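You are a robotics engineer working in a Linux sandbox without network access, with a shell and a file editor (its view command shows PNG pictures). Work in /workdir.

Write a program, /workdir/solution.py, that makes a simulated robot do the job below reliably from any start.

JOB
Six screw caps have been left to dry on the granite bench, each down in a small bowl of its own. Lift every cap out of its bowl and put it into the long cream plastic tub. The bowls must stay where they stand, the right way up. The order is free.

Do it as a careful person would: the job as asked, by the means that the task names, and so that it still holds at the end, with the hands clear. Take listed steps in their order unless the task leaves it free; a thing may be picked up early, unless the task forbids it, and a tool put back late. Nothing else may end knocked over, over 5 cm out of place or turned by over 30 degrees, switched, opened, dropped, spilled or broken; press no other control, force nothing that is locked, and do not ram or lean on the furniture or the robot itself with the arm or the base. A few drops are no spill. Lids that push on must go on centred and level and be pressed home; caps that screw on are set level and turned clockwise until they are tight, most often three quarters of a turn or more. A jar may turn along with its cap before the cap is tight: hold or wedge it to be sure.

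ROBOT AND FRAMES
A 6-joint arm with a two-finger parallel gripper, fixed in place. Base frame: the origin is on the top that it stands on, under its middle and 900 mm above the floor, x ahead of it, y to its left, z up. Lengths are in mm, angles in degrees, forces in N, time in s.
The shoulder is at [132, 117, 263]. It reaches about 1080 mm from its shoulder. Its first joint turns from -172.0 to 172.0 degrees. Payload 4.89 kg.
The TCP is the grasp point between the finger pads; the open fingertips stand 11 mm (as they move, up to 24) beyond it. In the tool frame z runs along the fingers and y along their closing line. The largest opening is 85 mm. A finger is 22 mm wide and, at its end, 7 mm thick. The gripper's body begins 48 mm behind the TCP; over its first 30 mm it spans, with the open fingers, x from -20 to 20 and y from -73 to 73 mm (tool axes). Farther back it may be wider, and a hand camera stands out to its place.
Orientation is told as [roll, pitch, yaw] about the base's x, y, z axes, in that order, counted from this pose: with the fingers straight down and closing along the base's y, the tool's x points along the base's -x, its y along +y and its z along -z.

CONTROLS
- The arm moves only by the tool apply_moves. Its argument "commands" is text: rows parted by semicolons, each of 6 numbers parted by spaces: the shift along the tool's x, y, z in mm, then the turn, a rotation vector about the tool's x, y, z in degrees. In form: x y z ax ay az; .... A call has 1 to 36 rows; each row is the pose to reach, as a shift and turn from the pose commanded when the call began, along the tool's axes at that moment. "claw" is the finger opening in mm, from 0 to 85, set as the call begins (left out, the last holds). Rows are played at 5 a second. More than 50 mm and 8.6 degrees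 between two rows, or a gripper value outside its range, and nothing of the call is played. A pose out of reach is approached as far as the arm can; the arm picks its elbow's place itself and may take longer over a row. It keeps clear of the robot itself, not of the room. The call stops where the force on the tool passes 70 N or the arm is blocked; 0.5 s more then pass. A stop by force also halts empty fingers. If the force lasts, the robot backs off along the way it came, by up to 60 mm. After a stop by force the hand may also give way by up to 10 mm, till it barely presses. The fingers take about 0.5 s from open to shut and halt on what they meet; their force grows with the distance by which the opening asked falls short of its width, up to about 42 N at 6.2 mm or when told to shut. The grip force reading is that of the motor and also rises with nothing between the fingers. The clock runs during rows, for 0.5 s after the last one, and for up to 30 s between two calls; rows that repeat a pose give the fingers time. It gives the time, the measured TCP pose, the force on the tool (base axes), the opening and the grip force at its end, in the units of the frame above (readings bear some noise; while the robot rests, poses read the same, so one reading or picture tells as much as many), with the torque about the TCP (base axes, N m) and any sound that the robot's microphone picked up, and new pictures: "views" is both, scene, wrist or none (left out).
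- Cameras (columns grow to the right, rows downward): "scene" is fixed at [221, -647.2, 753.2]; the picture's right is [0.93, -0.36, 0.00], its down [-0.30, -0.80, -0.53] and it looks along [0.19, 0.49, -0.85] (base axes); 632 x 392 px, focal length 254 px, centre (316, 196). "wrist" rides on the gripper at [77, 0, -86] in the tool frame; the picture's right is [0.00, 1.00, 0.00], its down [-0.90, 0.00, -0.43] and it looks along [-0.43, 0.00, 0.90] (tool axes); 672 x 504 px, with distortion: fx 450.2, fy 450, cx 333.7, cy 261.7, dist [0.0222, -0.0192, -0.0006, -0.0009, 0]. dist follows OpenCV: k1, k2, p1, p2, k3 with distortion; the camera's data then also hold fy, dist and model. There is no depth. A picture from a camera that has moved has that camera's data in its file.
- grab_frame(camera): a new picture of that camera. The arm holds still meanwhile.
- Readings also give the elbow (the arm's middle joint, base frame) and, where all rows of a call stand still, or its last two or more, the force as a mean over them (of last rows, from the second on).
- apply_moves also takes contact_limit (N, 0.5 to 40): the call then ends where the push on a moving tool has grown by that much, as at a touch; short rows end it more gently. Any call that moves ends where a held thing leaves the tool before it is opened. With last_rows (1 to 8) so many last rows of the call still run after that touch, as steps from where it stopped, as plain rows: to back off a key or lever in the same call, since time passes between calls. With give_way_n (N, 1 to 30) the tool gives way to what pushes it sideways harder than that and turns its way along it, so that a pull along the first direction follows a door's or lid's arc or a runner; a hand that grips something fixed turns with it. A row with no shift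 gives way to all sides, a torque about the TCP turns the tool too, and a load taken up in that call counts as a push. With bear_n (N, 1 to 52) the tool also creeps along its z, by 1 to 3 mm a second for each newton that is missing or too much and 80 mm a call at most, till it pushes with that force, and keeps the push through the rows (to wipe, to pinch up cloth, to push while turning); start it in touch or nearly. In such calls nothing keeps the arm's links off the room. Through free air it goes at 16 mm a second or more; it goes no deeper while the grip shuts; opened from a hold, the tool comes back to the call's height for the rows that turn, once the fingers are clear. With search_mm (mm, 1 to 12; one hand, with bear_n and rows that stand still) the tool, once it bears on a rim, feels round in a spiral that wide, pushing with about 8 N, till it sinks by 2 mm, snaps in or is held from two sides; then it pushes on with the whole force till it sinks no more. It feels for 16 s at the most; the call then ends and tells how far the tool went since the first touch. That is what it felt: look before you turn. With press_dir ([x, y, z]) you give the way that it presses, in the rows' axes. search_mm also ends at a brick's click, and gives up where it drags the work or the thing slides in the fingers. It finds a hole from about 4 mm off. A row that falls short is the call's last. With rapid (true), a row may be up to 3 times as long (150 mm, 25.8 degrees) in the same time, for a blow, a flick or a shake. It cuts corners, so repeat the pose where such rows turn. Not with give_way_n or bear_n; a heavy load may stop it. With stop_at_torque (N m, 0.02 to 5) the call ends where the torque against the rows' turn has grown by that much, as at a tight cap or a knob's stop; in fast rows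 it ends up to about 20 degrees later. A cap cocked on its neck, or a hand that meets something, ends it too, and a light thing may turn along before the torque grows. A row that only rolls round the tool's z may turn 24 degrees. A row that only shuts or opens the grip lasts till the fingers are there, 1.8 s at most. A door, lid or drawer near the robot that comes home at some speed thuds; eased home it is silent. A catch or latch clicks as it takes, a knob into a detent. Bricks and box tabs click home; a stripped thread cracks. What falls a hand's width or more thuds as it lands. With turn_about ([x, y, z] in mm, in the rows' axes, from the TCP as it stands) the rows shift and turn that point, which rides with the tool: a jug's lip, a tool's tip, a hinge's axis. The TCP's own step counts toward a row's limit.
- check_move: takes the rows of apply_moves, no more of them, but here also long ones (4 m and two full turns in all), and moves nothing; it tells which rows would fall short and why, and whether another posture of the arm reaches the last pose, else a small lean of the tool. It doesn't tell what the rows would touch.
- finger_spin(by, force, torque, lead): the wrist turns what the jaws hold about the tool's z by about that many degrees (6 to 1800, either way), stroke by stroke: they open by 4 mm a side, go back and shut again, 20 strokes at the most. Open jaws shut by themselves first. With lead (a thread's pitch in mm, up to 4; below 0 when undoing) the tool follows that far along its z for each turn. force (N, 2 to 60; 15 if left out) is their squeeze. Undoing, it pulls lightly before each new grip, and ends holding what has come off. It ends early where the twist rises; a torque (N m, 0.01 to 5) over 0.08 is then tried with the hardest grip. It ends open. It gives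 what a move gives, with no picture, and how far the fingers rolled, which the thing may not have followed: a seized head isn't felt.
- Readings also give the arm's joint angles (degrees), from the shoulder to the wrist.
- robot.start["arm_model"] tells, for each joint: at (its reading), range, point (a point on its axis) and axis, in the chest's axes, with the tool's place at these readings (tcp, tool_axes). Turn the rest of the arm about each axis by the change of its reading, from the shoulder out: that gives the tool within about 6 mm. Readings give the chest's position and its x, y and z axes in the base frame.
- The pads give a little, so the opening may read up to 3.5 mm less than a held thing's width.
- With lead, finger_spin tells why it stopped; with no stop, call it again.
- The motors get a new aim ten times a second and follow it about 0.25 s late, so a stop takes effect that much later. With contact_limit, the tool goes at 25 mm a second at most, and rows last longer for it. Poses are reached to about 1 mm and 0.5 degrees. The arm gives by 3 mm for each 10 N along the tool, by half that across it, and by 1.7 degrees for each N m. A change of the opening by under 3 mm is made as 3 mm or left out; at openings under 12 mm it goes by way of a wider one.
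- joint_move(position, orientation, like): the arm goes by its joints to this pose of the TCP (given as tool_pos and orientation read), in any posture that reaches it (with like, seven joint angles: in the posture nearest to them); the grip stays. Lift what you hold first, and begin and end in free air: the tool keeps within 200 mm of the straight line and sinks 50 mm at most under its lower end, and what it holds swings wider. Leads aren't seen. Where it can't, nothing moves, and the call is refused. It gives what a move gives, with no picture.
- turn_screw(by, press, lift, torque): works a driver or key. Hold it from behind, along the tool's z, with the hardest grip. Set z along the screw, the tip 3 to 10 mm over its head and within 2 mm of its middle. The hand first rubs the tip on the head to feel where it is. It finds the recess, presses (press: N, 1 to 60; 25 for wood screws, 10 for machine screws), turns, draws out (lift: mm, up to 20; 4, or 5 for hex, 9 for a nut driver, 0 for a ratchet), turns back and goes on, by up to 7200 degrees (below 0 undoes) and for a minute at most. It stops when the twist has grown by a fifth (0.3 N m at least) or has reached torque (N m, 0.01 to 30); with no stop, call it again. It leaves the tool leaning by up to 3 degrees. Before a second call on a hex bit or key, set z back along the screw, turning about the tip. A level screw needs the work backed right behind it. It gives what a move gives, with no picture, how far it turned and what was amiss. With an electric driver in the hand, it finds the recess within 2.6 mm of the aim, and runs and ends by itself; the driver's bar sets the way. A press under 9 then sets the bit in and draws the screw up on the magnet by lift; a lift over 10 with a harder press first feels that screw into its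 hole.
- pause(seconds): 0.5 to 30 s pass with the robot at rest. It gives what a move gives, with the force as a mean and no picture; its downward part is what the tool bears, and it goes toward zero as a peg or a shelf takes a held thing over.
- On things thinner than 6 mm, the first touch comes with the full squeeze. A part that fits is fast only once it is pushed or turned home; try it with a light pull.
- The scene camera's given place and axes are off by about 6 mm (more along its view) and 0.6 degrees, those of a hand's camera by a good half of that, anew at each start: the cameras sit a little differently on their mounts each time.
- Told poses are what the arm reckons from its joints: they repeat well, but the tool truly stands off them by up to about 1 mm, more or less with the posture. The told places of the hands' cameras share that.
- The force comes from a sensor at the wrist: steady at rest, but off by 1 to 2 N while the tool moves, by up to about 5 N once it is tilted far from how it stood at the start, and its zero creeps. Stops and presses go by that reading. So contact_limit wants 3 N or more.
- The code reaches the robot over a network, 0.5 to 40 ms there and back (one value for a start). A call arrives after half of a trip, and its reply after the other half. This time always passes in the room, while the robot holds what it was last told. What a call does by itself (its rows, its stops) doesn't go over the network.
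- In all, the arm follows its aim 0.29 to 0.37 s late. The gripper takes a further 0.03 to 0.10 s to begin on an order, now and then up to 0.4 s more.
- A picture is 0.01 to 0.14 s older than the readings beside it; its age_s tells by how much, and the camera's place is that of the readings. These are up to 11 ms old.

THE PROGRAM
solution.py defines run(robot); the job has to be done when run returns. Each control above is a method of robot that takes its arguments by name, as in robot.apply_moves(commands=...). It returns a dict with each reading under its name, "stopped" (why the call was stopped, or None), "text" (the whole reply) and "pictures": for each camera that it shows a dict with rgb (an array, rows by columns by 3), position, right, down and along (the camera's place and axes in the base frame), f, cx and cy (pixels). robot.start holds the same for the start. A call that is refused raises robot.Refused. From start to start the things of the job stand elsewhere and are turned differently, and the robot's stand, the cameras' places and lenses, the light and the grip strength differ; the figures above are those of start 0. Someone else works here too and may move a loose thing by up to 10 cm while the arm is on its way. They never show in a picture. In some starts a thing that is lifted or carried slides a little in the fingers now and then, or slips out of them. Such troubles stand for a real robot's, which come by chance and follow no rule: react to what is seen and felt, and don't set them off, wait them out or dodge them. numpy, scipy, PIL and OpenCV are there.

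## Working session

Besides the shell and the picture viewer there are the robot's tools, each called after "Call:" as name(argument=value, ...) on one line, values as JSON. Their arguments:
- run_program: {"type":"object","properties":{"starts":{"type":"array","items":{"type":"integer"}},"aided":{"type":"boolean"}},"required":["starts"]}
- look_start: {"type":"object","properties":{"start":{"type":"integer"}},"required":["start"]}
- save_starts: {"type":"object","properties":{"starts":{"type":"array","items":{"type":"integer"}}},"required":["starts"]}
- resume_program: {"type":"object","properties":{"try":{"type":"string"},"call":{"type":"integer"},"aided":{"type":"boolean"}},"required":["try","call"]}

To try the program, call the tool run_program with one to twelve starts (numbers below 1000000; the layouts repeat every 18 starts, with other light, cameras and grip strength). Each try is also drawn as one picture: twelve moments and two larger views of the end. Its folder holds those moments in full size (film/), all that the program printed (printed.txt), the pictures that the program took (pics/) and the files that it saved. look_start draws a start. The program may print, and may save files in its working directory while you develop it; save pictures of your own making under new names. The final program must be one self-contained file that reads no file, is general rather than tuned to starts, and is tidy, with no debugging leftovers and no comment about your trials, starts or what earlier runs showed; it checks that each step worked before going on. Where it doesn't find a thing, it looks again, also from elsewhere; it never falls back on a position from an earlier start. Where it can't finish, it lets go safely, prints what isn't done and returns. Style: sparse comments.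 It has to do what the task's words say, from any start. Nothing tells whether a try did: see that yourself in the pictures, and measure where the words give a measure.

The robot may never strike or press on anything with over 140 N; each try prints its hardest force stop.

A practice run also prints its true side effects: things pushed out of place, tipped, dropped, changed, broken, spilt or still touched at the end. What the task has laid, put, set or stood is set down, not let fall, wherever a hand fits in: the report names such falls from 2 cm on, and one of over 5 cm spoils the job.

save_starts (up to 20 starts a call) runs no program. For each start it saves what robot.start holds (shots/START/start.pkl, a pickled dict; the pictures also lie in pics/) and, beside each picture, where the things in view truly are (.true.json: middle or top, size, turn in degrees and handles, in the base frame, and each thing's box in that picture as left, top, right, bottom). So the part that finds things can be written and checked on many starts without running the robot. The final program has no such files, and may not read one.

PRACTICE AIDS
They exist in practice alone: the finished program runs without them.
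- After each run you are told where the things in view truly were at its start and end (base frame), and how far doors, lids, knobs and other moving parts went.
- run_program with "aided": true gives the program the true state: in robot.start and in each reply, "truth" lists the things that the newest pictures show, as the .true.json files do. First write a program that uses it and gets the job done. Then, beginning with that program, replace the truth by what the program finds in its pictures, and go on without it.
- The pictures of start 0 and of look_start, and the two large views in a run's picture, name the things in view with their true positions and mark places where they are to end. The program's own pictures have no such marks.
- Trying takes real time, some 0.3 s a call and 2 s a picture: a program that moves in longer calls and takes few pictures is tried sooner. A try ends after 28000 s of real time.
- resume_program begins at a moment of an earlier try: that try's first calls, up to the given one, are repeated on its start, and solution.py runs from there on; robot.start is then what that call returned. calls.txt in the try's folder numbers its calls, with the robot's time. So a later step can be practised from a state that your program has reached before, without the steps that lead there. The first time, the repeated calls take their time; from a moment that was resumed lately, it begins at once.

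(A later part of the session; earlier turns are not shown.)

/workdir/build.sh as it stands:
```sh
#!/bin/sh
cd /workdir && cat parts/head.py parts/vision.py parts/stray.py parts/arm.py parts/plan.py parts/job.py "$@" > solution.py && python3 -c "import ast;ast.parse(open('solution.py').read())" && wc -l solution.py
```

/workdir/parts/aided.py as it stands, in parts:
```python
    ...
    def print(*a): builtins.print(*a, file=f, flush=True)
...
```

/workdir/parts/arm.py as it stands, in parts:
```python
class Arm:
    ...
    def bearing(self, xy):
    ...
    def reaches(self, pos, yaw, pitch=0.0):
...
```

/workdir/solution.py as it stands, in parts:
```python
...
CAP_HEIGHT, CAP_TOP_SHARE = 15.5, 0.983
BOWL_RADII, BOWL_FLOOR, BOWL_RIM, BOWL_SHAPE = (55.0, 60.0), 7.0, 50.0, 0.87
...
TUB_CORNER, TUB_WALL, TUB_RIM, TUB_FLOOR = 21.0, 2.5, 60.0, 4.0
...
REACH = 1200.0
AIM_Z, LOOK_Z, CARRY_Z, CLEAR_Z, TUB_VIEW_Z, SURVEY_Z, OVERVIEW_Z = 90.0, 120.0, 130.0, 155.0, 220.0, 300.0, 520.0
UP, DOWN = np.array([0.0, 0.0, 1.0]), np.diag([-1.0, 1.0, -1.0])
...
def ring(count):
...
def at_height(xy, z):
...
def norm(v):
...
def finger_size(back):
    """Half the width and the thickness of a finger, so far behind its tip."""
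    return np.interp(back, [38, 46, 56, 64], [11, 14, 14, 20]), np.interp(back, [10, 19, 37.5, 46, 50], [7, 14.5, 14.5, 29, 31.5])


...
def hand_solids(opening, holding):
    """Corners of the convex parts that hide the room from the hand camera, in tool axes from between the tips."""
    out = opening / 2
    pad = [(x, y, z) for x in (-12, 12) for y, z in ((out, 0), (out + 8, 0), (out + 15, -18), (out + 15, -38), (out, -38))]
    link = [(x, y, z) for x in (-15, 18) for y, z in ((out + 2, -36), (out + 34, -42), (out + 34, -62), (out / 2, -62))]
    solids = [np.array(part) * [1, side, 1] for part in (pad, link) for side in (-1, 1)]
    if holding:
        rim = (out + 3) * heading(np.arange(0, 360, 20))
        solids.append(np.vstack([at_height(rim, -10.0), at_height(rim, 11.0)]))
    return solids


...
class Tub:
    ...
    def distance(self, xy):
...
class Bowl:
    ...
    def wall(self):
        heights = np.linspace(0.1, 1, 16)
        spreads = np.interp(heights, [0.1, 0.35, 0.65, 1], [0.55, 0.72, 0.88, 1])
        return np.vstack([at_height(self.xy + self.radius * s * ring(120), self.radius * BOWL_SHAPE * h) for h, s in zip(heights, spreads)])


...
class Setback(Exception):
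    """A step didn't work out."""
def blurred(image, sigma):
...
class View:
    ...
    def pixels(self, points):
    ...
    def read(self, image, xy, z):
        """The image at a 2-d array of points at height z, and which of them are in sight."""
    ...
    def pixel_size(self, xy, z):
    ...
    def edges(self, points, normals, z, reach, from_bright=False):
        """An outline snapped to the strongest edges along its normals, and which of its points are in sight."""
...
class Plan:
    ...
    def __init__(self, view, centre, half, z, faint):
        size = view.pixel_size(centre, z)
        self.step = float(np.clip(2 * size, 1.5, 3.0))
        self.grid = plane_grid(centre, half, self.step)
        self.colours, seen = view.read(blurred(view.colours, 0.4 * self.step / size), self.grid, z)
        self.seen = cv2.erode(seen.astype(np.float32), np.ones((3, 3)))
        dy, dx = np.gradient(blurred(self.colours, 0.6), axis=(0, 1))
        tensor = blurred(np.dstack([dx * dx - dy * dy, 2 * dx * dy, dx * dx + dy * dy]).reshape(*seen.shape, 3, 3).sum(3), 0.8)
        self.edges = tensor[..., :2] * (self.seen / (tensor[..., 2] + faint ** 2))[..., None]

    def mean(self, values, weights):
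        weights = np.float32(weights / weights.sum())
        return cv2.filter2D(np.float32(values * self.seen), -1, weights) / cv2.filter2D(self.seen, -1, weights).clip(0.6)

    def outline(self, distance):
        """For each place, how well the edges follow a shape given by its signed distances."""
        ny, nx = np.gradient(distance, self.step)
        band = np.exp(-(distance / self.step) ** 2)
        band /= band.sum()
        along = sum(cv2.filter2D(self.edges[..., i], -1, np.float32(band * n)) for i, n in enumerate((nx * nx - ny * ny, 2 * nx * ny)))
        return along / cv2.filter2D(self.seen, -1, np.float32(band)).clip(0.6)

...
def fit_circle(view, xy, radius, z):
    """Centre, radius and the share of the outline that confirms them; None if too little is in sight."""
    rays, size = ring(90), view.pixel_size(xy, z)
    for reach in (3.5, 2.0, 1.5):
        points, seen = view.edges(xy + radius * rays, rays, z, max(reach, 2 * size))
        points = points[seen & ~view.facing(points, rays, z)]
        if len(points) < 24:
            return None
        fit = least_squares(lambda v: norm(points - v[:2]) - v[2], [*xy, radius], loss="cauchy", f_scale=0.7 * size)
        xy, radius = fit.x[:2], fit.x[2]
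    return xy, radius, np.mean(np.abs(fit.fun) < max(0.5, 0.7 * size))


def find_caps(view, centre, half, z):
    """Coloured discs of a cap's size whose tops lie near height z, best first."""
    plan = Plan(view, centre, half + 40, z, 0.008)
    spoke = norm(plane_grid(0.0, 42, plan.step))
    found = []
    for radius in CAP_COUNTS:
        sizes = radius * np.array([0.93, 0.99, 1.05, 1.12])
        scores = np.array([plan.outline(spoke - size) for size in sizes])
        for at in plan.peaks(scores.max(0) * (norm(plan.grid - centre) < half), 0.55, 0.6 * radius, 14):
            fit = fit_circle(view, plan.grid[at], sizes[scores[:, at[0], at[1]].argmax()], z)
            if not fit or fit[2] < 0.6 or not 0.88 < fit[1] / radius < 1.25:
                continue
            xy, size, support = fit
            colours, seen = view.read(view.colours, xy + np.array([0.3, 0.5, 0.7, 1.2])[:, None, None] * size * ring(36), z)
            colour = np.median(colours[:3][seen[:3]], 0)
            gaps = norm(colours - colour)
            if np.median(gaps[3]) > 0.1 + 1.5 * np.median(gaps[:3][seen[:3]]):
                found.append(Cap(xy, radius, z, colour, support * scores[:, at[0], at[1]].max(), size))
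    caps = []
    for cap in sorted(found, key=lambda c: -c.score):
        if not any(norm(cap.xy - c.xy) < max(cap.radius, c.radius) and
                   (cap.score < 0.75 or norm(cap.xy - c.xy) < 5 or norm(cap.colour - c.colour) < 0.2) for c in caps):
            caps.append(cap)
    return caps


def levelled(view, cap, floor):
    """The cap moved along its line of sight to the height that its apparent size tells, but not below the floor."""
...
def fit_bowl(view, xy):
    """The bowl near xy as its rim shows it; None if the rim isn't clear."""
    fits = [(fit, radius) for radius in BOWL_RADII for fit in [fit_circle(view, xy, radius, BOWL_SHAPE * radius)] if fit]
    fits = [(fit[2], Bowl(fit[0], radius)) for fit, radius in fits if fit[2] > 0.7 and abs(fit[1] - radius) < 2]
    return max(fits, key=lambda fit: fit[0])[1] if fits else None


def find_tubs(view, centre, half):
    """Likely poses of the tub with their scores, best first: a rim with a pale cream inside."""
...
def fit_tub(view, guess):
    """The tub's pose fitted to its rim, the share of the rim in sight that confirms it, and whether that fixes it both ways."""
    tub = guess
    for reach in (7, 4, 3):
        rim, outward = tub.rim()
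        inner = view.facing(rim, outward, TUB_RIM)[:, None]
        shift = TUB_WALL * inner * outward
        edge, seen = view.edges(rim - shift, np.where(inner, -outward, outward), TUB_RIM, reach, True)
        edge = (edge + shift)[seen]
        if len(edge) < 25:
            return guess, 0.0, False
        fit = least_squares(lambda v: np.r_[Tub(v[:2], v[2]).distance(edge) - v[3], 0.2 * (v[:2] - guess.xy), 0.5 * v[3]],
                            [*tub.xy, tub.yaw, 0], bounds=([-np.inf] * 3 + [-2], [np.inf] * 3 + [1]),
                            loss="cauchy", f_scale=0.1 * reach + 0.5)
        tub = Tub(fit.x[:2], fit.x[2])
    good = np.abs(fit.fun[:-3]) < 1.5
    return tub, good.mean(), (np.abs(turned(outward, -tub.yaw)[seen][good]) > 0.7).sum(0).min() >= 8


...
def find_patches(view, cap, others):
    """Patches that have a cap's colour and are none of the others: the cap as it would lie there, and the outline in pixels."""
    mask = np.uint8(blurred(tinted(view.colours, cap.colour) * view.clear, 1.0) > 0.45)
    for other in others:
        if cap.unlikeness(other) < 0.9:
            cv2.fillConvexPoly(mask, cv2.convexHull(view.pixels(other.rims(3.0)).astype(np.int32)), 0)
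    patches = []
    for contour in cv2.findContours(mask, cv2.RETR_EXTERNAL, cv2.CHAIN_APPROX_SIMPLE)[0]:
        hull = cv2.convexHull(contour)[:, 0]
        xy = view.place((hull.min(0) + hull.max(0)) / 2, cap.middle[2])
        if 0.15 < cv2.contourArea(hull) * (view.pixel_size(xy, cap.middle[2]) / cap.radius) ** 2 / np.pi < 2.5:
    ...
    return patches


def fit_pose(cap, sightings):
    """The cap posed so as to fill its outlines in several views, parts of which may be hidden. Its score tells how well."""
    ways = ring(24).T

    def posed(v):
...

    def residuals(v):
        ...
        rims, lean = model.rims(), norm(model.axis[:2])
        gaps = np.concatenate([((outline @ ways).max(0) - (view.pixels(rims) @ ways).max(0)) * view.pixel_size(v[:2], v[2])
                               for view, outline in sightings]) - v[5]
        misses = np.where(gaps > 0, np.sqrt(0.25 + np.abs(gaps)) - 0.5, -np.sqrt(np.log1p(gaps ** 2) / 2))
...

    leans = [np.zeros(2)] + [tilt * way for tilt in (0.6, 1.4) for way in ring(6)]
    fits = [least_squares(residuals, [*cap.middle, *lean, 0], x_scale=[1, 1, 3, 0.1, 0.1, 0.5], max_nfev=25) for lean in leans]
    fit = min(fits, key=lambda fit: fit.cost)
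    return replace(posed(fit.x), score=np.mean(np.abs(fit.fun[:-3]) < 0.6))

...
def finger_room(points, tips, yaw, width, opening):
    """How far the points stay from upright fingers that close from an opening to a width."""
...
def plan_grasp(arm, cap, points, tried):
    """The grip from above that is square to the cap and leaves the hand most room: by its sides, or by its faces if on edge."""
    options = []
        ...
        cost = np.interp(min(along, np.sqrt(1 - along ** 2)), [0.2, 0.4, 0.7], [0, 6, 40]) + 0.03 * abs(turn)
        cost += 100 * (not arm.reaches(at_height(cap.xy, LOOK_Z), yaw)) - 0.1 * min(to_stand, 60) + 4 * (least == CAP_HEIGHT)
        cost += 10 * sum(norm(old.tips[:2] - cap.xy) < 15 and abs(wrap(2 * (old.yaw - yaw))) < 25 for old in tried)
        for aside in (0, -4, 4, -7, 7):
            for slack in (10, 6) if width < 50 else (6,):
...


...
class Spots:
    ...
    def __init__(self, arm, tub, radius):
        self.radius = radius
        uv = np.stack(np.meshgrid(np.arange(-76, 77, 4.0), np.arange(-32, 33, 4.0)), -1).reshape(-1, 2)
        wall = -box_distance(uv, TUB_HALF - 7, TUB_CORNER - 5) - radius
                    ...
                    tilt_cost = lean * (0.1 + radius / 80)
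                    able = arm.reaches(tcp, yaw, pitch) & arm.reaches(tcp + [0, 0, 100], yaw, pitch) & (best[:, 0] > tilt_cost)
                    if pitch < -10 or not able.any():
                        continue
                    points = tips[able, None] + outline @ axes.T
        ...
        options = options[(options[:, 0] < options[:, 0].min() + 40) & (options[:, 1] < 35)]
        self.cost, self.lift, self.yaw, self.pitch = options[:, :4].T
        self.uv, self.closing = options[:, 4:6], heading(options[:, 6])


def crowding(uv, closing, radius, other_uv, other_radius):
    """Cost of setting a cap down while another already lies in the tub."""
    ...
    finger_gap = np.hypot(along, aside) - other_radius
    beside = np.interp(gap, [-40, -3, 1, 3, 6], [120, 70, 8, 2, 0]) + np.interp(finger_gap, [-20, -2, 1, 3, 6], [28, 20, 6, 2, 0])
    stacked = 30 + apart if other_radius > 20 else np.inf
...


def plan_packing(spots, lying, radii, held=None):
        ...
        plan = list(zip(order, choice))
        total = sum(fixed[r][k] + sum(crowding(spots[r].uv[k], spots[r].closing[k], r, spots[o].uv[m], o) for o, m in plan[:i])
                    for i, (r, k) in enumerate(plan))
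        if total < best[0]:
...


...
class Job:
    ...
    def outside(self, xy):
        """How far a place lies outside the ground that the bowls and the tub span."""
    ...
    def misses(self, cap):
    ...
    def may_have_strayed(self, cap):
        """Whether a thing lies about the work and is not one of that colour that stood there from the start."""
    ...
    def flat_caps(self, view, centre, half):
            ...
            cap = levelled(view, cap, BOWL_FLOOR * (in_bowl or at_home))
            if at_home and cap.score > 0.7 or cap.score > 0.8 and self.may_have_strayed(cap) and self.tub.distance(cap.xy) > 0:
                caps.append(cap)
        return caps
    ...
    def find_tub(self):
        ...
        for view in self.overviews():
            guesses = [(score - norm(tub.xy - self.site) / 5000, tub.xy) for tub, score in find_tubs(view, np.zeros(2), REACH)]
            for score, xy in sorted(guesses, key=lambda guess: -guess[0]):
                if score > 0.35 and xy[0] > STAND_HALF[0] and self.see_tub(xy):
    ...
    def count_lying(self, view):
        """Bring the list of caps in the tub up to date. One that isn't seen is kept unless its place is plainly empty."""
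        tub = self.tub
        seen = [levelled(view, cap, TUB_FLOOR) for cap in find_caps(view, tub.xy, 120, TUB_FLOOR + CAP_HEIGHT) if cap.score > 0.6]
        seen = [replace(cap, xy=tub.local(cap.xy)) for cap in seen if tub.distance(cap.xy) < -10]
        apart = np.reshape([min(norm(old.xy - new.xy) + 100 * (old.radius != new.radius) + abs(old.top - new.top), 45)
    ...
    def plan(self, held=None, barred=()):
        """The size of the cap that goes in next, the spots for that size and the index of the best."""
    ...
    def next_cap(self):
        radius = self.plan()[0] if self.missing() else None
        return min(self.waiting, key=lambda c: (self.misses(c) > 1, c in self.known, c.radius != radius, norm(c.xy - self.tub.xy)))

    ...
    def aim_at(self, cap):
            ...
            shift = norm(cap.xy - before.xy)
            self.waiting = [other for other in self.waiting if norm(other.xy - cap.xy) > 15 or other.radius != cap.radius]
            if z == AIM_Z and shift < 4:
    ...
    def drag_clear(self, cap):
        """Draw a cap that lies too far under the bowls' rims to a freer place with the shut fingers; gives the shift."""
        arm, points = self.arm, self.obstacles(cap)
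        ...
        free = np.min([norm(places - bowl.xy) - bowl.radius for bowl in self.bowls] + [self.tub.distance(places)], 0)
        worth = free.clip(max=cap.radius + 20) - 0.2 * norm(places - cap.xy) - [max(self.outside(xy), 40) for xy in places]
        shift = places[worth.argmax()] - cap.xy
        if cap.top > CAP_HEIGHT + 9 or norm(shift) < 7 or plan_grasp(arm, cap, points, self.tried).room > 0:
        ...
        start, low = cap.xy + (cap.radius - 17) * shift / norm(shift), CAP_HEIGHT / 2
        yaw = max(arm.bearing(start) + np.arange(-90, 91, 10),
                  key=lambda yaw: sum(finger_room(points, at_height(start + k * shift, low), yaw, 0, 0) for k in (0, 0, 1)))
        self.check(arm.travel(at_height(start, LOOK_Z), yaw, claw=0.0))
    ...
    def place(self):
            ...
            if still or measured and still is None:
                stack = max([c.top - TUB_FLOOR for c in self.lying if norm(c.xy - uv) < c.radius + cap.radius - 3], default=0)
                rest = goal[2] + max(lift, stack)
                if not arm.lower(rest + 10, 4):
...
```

```bash
cd /workdir && cp solution.py /tmp/before.py && python3 - <<'EOF'
def sub(f, pairs):
    s=open(f'parts/{f}.py').read()
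    for a,b in pairs:
        assert s.count(a)==1,(f,a)
        s=s.replace(a,b)
    open(f'parts/{f}.py','w').write(s)
sub('head',[
("    return np.interp(back, [38, 46, 56, 64], [11, 14, 14, 20]), np.interp(back, [10, 19, 37.5, 46, 50], [7, 14.5, 14.5, 29, 31.5])",
 "    return (np.interp(back, [38, 46, 56, 64], [11, 14, 14, 20]),\n            np.interp(back, [10, 19, 37.5, 46, 50], [7, 14.5, 14.5, 29, 31.5]))"),
("    pad = [(x, y, z) for x in (-12, 12) for y, z in ((out, 0), (out + 8, 0), (out + 15, -18), (out + 15, -38), (out, -38))]",
 "    pad = [(x, out + y, z) for x in (-12, 12) for y, z in ((0, 0), (8, 0), (15, -18), (15, -38), (0, -38))]"),
("        return np.vstack([at_height(self.xy + self.radius * s * ring(120), self.radius * BOWL_SHAPE * h) for h, s in zip(heights, spreads)])",
 "        return np.vstack([at_height(self.xy + self.radius * spread * ring(120), self.radius * BOWL_SHAPE * height)\n                          for height, spread in zip(heights, spreads)])"),
("AIM_Z, LOOK_Z, CARRY_Z, CLEAR_Z, TUB_VIEW_Z, SURVEY_Z, OVERVIEW_Z = 90.0, 120.0, 130.0, 155.0, 220.0, 300.0, 520.0",
 "AIM_Z, LOOK_Z, CARRY_Z, CLEAR_Z = 90.0, 120.0, 130.0, 155.0\nTUB_VIEW_Z, SURVEY_Z, OVERVIEW_Z = 220.0, 300.0, 520.0"),
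])
sub('vision',[
("        tensor = blurred(np.dstack([dx * dx - dy * dy, 2 * dx * dy, dx * dx + dy * dy]).reshape(*seen.shape, 3, 3).sum(3), 0.8)",
 "        tensor = blurred(np.dstack([part.sum(2) for part in (dx * dx - dy * dy, 2 * dx * dy, dx * dx + dy * dy)]), 0.8)"),
("        return cv2.filter2D(np.float32(values * self.seen), -1, weights) / cv2.filter2D(self.seen, -1, weights).clip(0.6)",
 "        total = cv2.filter2D(np.float32(values * self.seen), -1, weights)\n        return total / cv2.filter2D(self.seen, -1, weights).clip(0.6)"),
("        along = sum(cv2.filter2D(self.edges[..., i], -1, np.float32(band * n)) for i, n in enumerate((nx * nx - ny * ny, 2 * nx * ny)))",
 "        along = sum(cv2.filter2D(self.edges[..., i], -1, np.float32(band * way))\n                    for i, way in enumerate((nx * nx - ny * ny, 2 * nx * ny)))"),
("            colours, seen = view.read(view.colours, xy + np.array([0.3, 0.5, 0.7, 1.2])[:, None, None] * size * ring(36), z)",
 "            circles = xy + np.array([0.3, 0.5, 0.7, 1.2])[:, None, None] * size * ring(36)\n            colours, seen = view.read(view.colours, circles, z)"),
("    fits = [(fit, radius) for radius in BOWL_RADII for fit in [fit_circle(view, xy, radius, BOWL_SHAPE * radius)] if fit]\n    fits = [(fit[2], Bowl(fit[0], radius)) for fit, radius in fits if fit[2] > 0.7",
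 "    fits = [(fit_circle(view, xy, radius, BOWL_SHAPE * radius), radius) for radius in BOWL_RADII]\n    fits = [(fit[2], Bowl(fit[0], radius)) for fit, radius in fits if fit and fit[2] > 0.7"),
('''"""The tub's pose fitted to its rim, the share of the rim in sight that confirms it, and whether that fixes it both ways."""''',
 '''"""The tub's pose fitted to its rim, the share of the rim that confirms it, and whether it is fixed both ways."""'''),
("        fit = least_squares(lambda v: np.r_[Tub(v[:2], v[2]).distance(edge) - v[3], 0.2 * (v[:2] - guess.xy), 0.5 * v[3]],\n                            [*tub.xy, tub.yaw, 0], bounds=([-np.inf] * 3 + [-2], [np.inf] * 3 + [1]),\n                            loss=\"cauchy\", f_scale=0.1 * reach + 0.5)",
 "        fit = least_squares(\n            lambda v: np.r_[Tub(v[:2], v[2]).distance(edge) - v[3], 0.2 * (v[:2] - guess.xy), 0.5 * v[3]],\n            [*tub.xy, tub.yaw, 0], bounds=([-np.inf] * 3 + [-2], [np.inf] * 3 + [1]),\n            loss=\"cauchy\", f_scale=0.1 * reach + 0.5)"),
])
sub('stray',[
('''"""Patches that have a cap's colour and are none of the others: the cap as it would lie there, and the outline in pixels."""''',
 '''"""Patches of a cap's colour that are none of the others, each as a cap and an outline in pixels."""'''),
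('''"""The cap posed so as to fill its outlines in several views, parts of which may be hidden. Its score tells how well."""''',
 '''"""The cap posed so as to fill its partly hidden outlines in several views. Its score tells how well."""'''),
("        gaps = np.concatenate([((outline @ ways).max(0) - (view.pixels(rims) @ ways).max(0)) * view.pixel_size(v[:2], v[2])\n                               for view, outline in sightings]) - v[5]",
 "        gaps = np.concatenate([((outline @ ways).max(0) - (view.pixels(rims) @ ways).max(0))\n                               * view.pixel_size(v[:2], v[2]) for view, outline in sightings]) - v[5]"),
("    fits = [least_squares(residuals, [*cap.middle, *lean, 0], x_scale=[1, 1, 3, 0.1, 0.1, 0.5], max_nfev=25) for lean in leans]",
 "    fits = [least_squares(residuals, [*cap.middle, *lean, 0], x_scale=[1, 1, 3, 0.1, 0.1, 0.5], max_nfev=25)\n            for lean in leans]"),
])
sub('plan',[
('''"""The grip from above that is square to the cap and leaves the hand most room: by its sides, or by its faces if on edge."""''',
 '''"""The grip from above that leaves the hand most room: by the cap's sides, or by its faces if it stands on edge."""'''),
("        cost += 100 * (not arm.reaches(at_height(cap.xy, LOOK_Z), yaw)) - 0.1 * min(to_stand, 60) + 4 * (least == CAP_HEIGHT)\n",
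 "        cost += 100 * (not arm.reaches(at_height(cap.xy, LOOK_Z), yaw))\n        cost += 4 * (least == CAP_HEIGHT) - 0.1 * min(to_stand, 60)\n"),
("                    able = arm.reaches(tcp, yaw, pitch) & arm.reaches(tcp + [0, 0, 100], yaw, pitch) & (best[:, 0] > tilt_cost)\n",
 "                    able = arm.reaches(tcp, yaw, pitch) & arm.reaches(tcp + [0, 0, 100], yaw, pitch)\n                    able &= best[:, 0] > tilt_cost\n"),
("    beside = np.interp(gap, [-40, -3, 1, 3, 6], [120, 70, 8, 2, 0]) + np.interp(finger_gap, [-20, -2, 1, 3, 6], [28, 20, 6, 2, 0])",
 "    beside = (np.interp(gap, [-40, -3, 1, 3, 6], [120, 70, 8, 2, 0]) +\n              np.interp(finger_gap, [-20, -2, 1, 3, 6], [28, 20, 6, 2, 0]))"),
("        total = sum(fixed[r][k] + sum(crowding(spots[r].uv[k], spots[r].closing[k], r, spots[o].uv[m], o) for o, m in plan[:i])\n                    for i, (r, k) in enumerate(plan))",
 "        total = sum(fixed[r][k] for r, k in plan)\n        total += sum(crowding(spots[r].uv[k], spots[r].closing[k], r, spots[other].uv[m], other)\n                     for i, (r, k) in enumerate(plan) for other, m in plan[:i])"),
("        self.cost, self.lift, self.yaw, self.pitch = options[:, :4].T\n",
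 "        if not len(options):\n            raise Setback(\"the tub is out of reach\")\n        self.cost, self.lift, self.yaw, self.pitch = options[:, :4].T\n"),
("        self.radius = radius\n        uv = np.stack","        uv = np.stack"),
])
sub('job',[
("            if at_home and cap.score > 0.7 or cap.score > 0.8 and self.may_have_strayed(cap) and self.tub.distance(cap.xy) > 0:\n",
 "            if (at_home and cap.score > 0.7 or\n                    cap.score > 0.8 and self.may_have_strayed(cap) and self.tub.distance(cap.xy) > 0):\n"),
("            guesses = [(score - norm(tub.xy - self.site) / 5000, tub.xy) for tub, score in find_tubs(view, np.zeros(2), REACH)]",
 "            guesses = [(score - norm(tub.xy - self.site) / 5000, tub.xy)\n                       for tub, score in find_tubs(view, np.zeros(2), REACH)]"),
('''"""Bring the list of caps in the tub up to date. One that isn't seen is kept unless its place is plainly empty."""''',
 '''"""Update the list of caps in the tub. One that isn't seen is kept unless its place is plainly empty."""'''),
("        seen = [levelled(view, cap, TUB_FLOOR) for cap in find_caps(view, tub.xy, 120, TUB_FLOOR + CAP_HEIGHT) if cap.score > 0.6]",
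 "        seen = [levelled(view, cap, TUB_FLOOR)\n                for cap in find_caps(view, tub.xy, 120, TUB_FLOOR + CAP_HEIGHT) if cap.score > 0.6]"),
("        return min(self.waiting, key=lambda c: (self.misses(c) > 1, c in self.known, c.radius != radius, norm(c.xy - self.tub.xy)))",
 "        return min(self.waiting, key=lambda cap: (self.misses(cap) > 1, cap in self.known, cap.radius != radius,\n                                                  norm(cap.xy - self.tub.xy)))"),
("[other for other in self.waiting if norm(other.xy - cap.xy) > 15 or other.radius != cap.radius]","[c for c in self.waiting if norm(c.xy - cap.xy) > 15 or c.radius != cap.radius]"),
('''"""Draw a cap that lies too far under the bowls' rims to a freer place with the shut fingers; gives the shift."""''',
 '''"""Draw a cap from under the bowls' rims to a freer place with the shut fingers; gives the shift."""'''),
("        worth = free.clip(max=cap.radius + 20) - 0.2 * norm(places - cap.xy) - [max(self.outside(xy), 40) for xy in places]\n",
 "        outside = np.array([max(self.outside(xy), 40) for xy in places])\n        worth = free.clip(max=cap.radius + 20) - 0.2 * norm(places - cap.xy) - outside\n"),
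("        yaw = max(arm.bearing(start) + np.arange(-90, 91, 10),\n                  key=lambda yaw: sum(finger_room(points, at_height(start + k * shift, low), yaw, 0, 0) for k in (0, 0, 1)))",
 "        way = at_height([start, start, start + shift], low)\n        yaw = max(arm.bearing(start) + np.arange(-90, 91, 10),\n                  key=lambda yaw: sum(finger_room(points, tips, yaw, 0, 0) for tips in way))"),
("                stack = max([c.top - TUB_FLOOR for c in self.lying if norm(c.xy - uv) < c.radius + cap.radius - 3], default=0)\n",
 "                under = [c for c in self.lying if norm(c.xy - uv) < c.radius + cap.radius - 3]\n                stack = max([c.top - TUB_FLOOR for c in under], default=0)\n"),
])
a=open('parts/arm.py').read()
open('parts/arm.py','w').write('\n\n'+a.lstrip('\n'))
EOF
./build.sh && awk '{ if (length($0) > 120) print FNR": "$0 }' solution.py; grep -n "spots.*\.radius\b" solution.py; python3 - <<'EOF'
import re
s=open('/workdir/solution.py').read()
print([m.start() for m in re.finditer(r'[^\n]\n\n?(?:class|def|@dataclass)',s) if not s[:m.start()+1].endswith(('dataclass','False)'))], '\n\n\n\n' in s)
EOF
```

```text
1099 solution.py
904:        radius, index = plan_packing(spots, [(cap.xy, cap.radius) for cap in self.lying], radii, held)[0]
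1015:            _, spots, i = self.plan(cap.radius, barred)
[] False
```

Call:
run_program(starts=[1000])

```text
start 1000: the program ran to its end; ended at 324 s after 139 calls; force stops 0; side effects: none; picture: runs/022_start1000/film.png
truly, at the start (base frame, mm): strawberry jam jar lid middle [301.0, -237.0, 15.0], turned -45.0 degrees; food tub middle [677.0, -723.0, 30.0], turned 128.0 degrees; peanut butter jar lid middle [400.0, -336.0, 15.0], turned -45.0 degrees; sweetener bottle cap middle [205.0, -332.0, 15.0], turned -45.0 degrees; honey bottle cap middle [304.0, -431.0, 15.0], turned -45.0 degrees; soy sauce bottle cap middle [403.0, -530.0, 15.0], turned -45.0 degrees; fabric softener bottle cap middle [499.0, -435.0, 15.0], turned -45.0 degrees; potato ricer ram middle [21.0, -658.0, 241.0], slid to -0.0 (shut 0.0, open 83.0); potato ricer lever middle [-36.0, -666.0, 395.0], turned to -0.0 degrees (shut 0.0, open 95.0); oiling dauber middle [36.0, -474.0, 33.0], turned -45.0 degrees; glass middle [0.0, -382.0, 55.0], turned -45.0 degrees; bowl middle [163.0, -502.0, 27.0], turned -45.0 degrees; oil dish middle [-28.0, -523.0, 18.0], turned -45.0 degrees; bowl middle [205.0, -332.0, 24.0], turned -45.0 degrees; strawberry middle [-180.0, -594.0, 20.0], turned 162.0 degrees; bowl middle [304.0, -431.0, 24.0], turned -45.0 degrees
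truly, at the end (base frame, mm): strawberry jam jar lid middle [680.0, -700.0, 27.0], turned 8.0 degrees; food tub middle [677.0, -723.0, 30.0], turned 128.0 degrees; peanut butter jar lid middle [679.0, -701.0, 12.0], turned 8.0 degrees; sweetener bottle cap middle [627.0, -712.0, 12.0], turned 99.0 degrees; honey bottle cap middle [636.0, -663.0, 12.0], turned -36.0 degrees; soy sauce bottle cap middle [676.0, -752.0, 12.0], turned 94.0 degrees; fabric softener bottle cap middle [727.0, -749.0, 12.0], turned 173.0 degrees; bowl middle [400.0, -336.0, 26.0], turned -45.0 degrees; bowl middle [304.0, -431.0, 24.0], turned -45.0 degrees; bowl middle [301.0, -237.0, 26.0], turned -45.0 degrees; bowl middle [205.0, -332.0, 24.0], turned -45.0 degrees; bowl middle [499.0, -435.0, 26.0], turned -45.0 degrees; bowl middle [403.0, -530.0, 26.0], turned -45.0 degrees; bowl middle [163.0, -502.0, 27.0], turned -45.0 degrees; boiled potato middle [302.0, -621.0, 25.0], turned -42.0 degrees; glass middle [0.0, -382.0, 55.0], turned -45.0 degrees
truly, parts that move: potato ricer ram slides from 0 (shut) to 83 (open) mm: -0 at the start, -0 to -0 on the way, -0 at the end; potato ricer lever turns from 0 (shut) to 95 (open) degrees: -0 at the start, -0 to -0 on the way, -0 at the end; kitchen scale tare button slides from 0 (shut) to 2 (open) mm: -0 at the start, -0 to -0 on the way, -0 at the end
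All six caps are in the tub.
```

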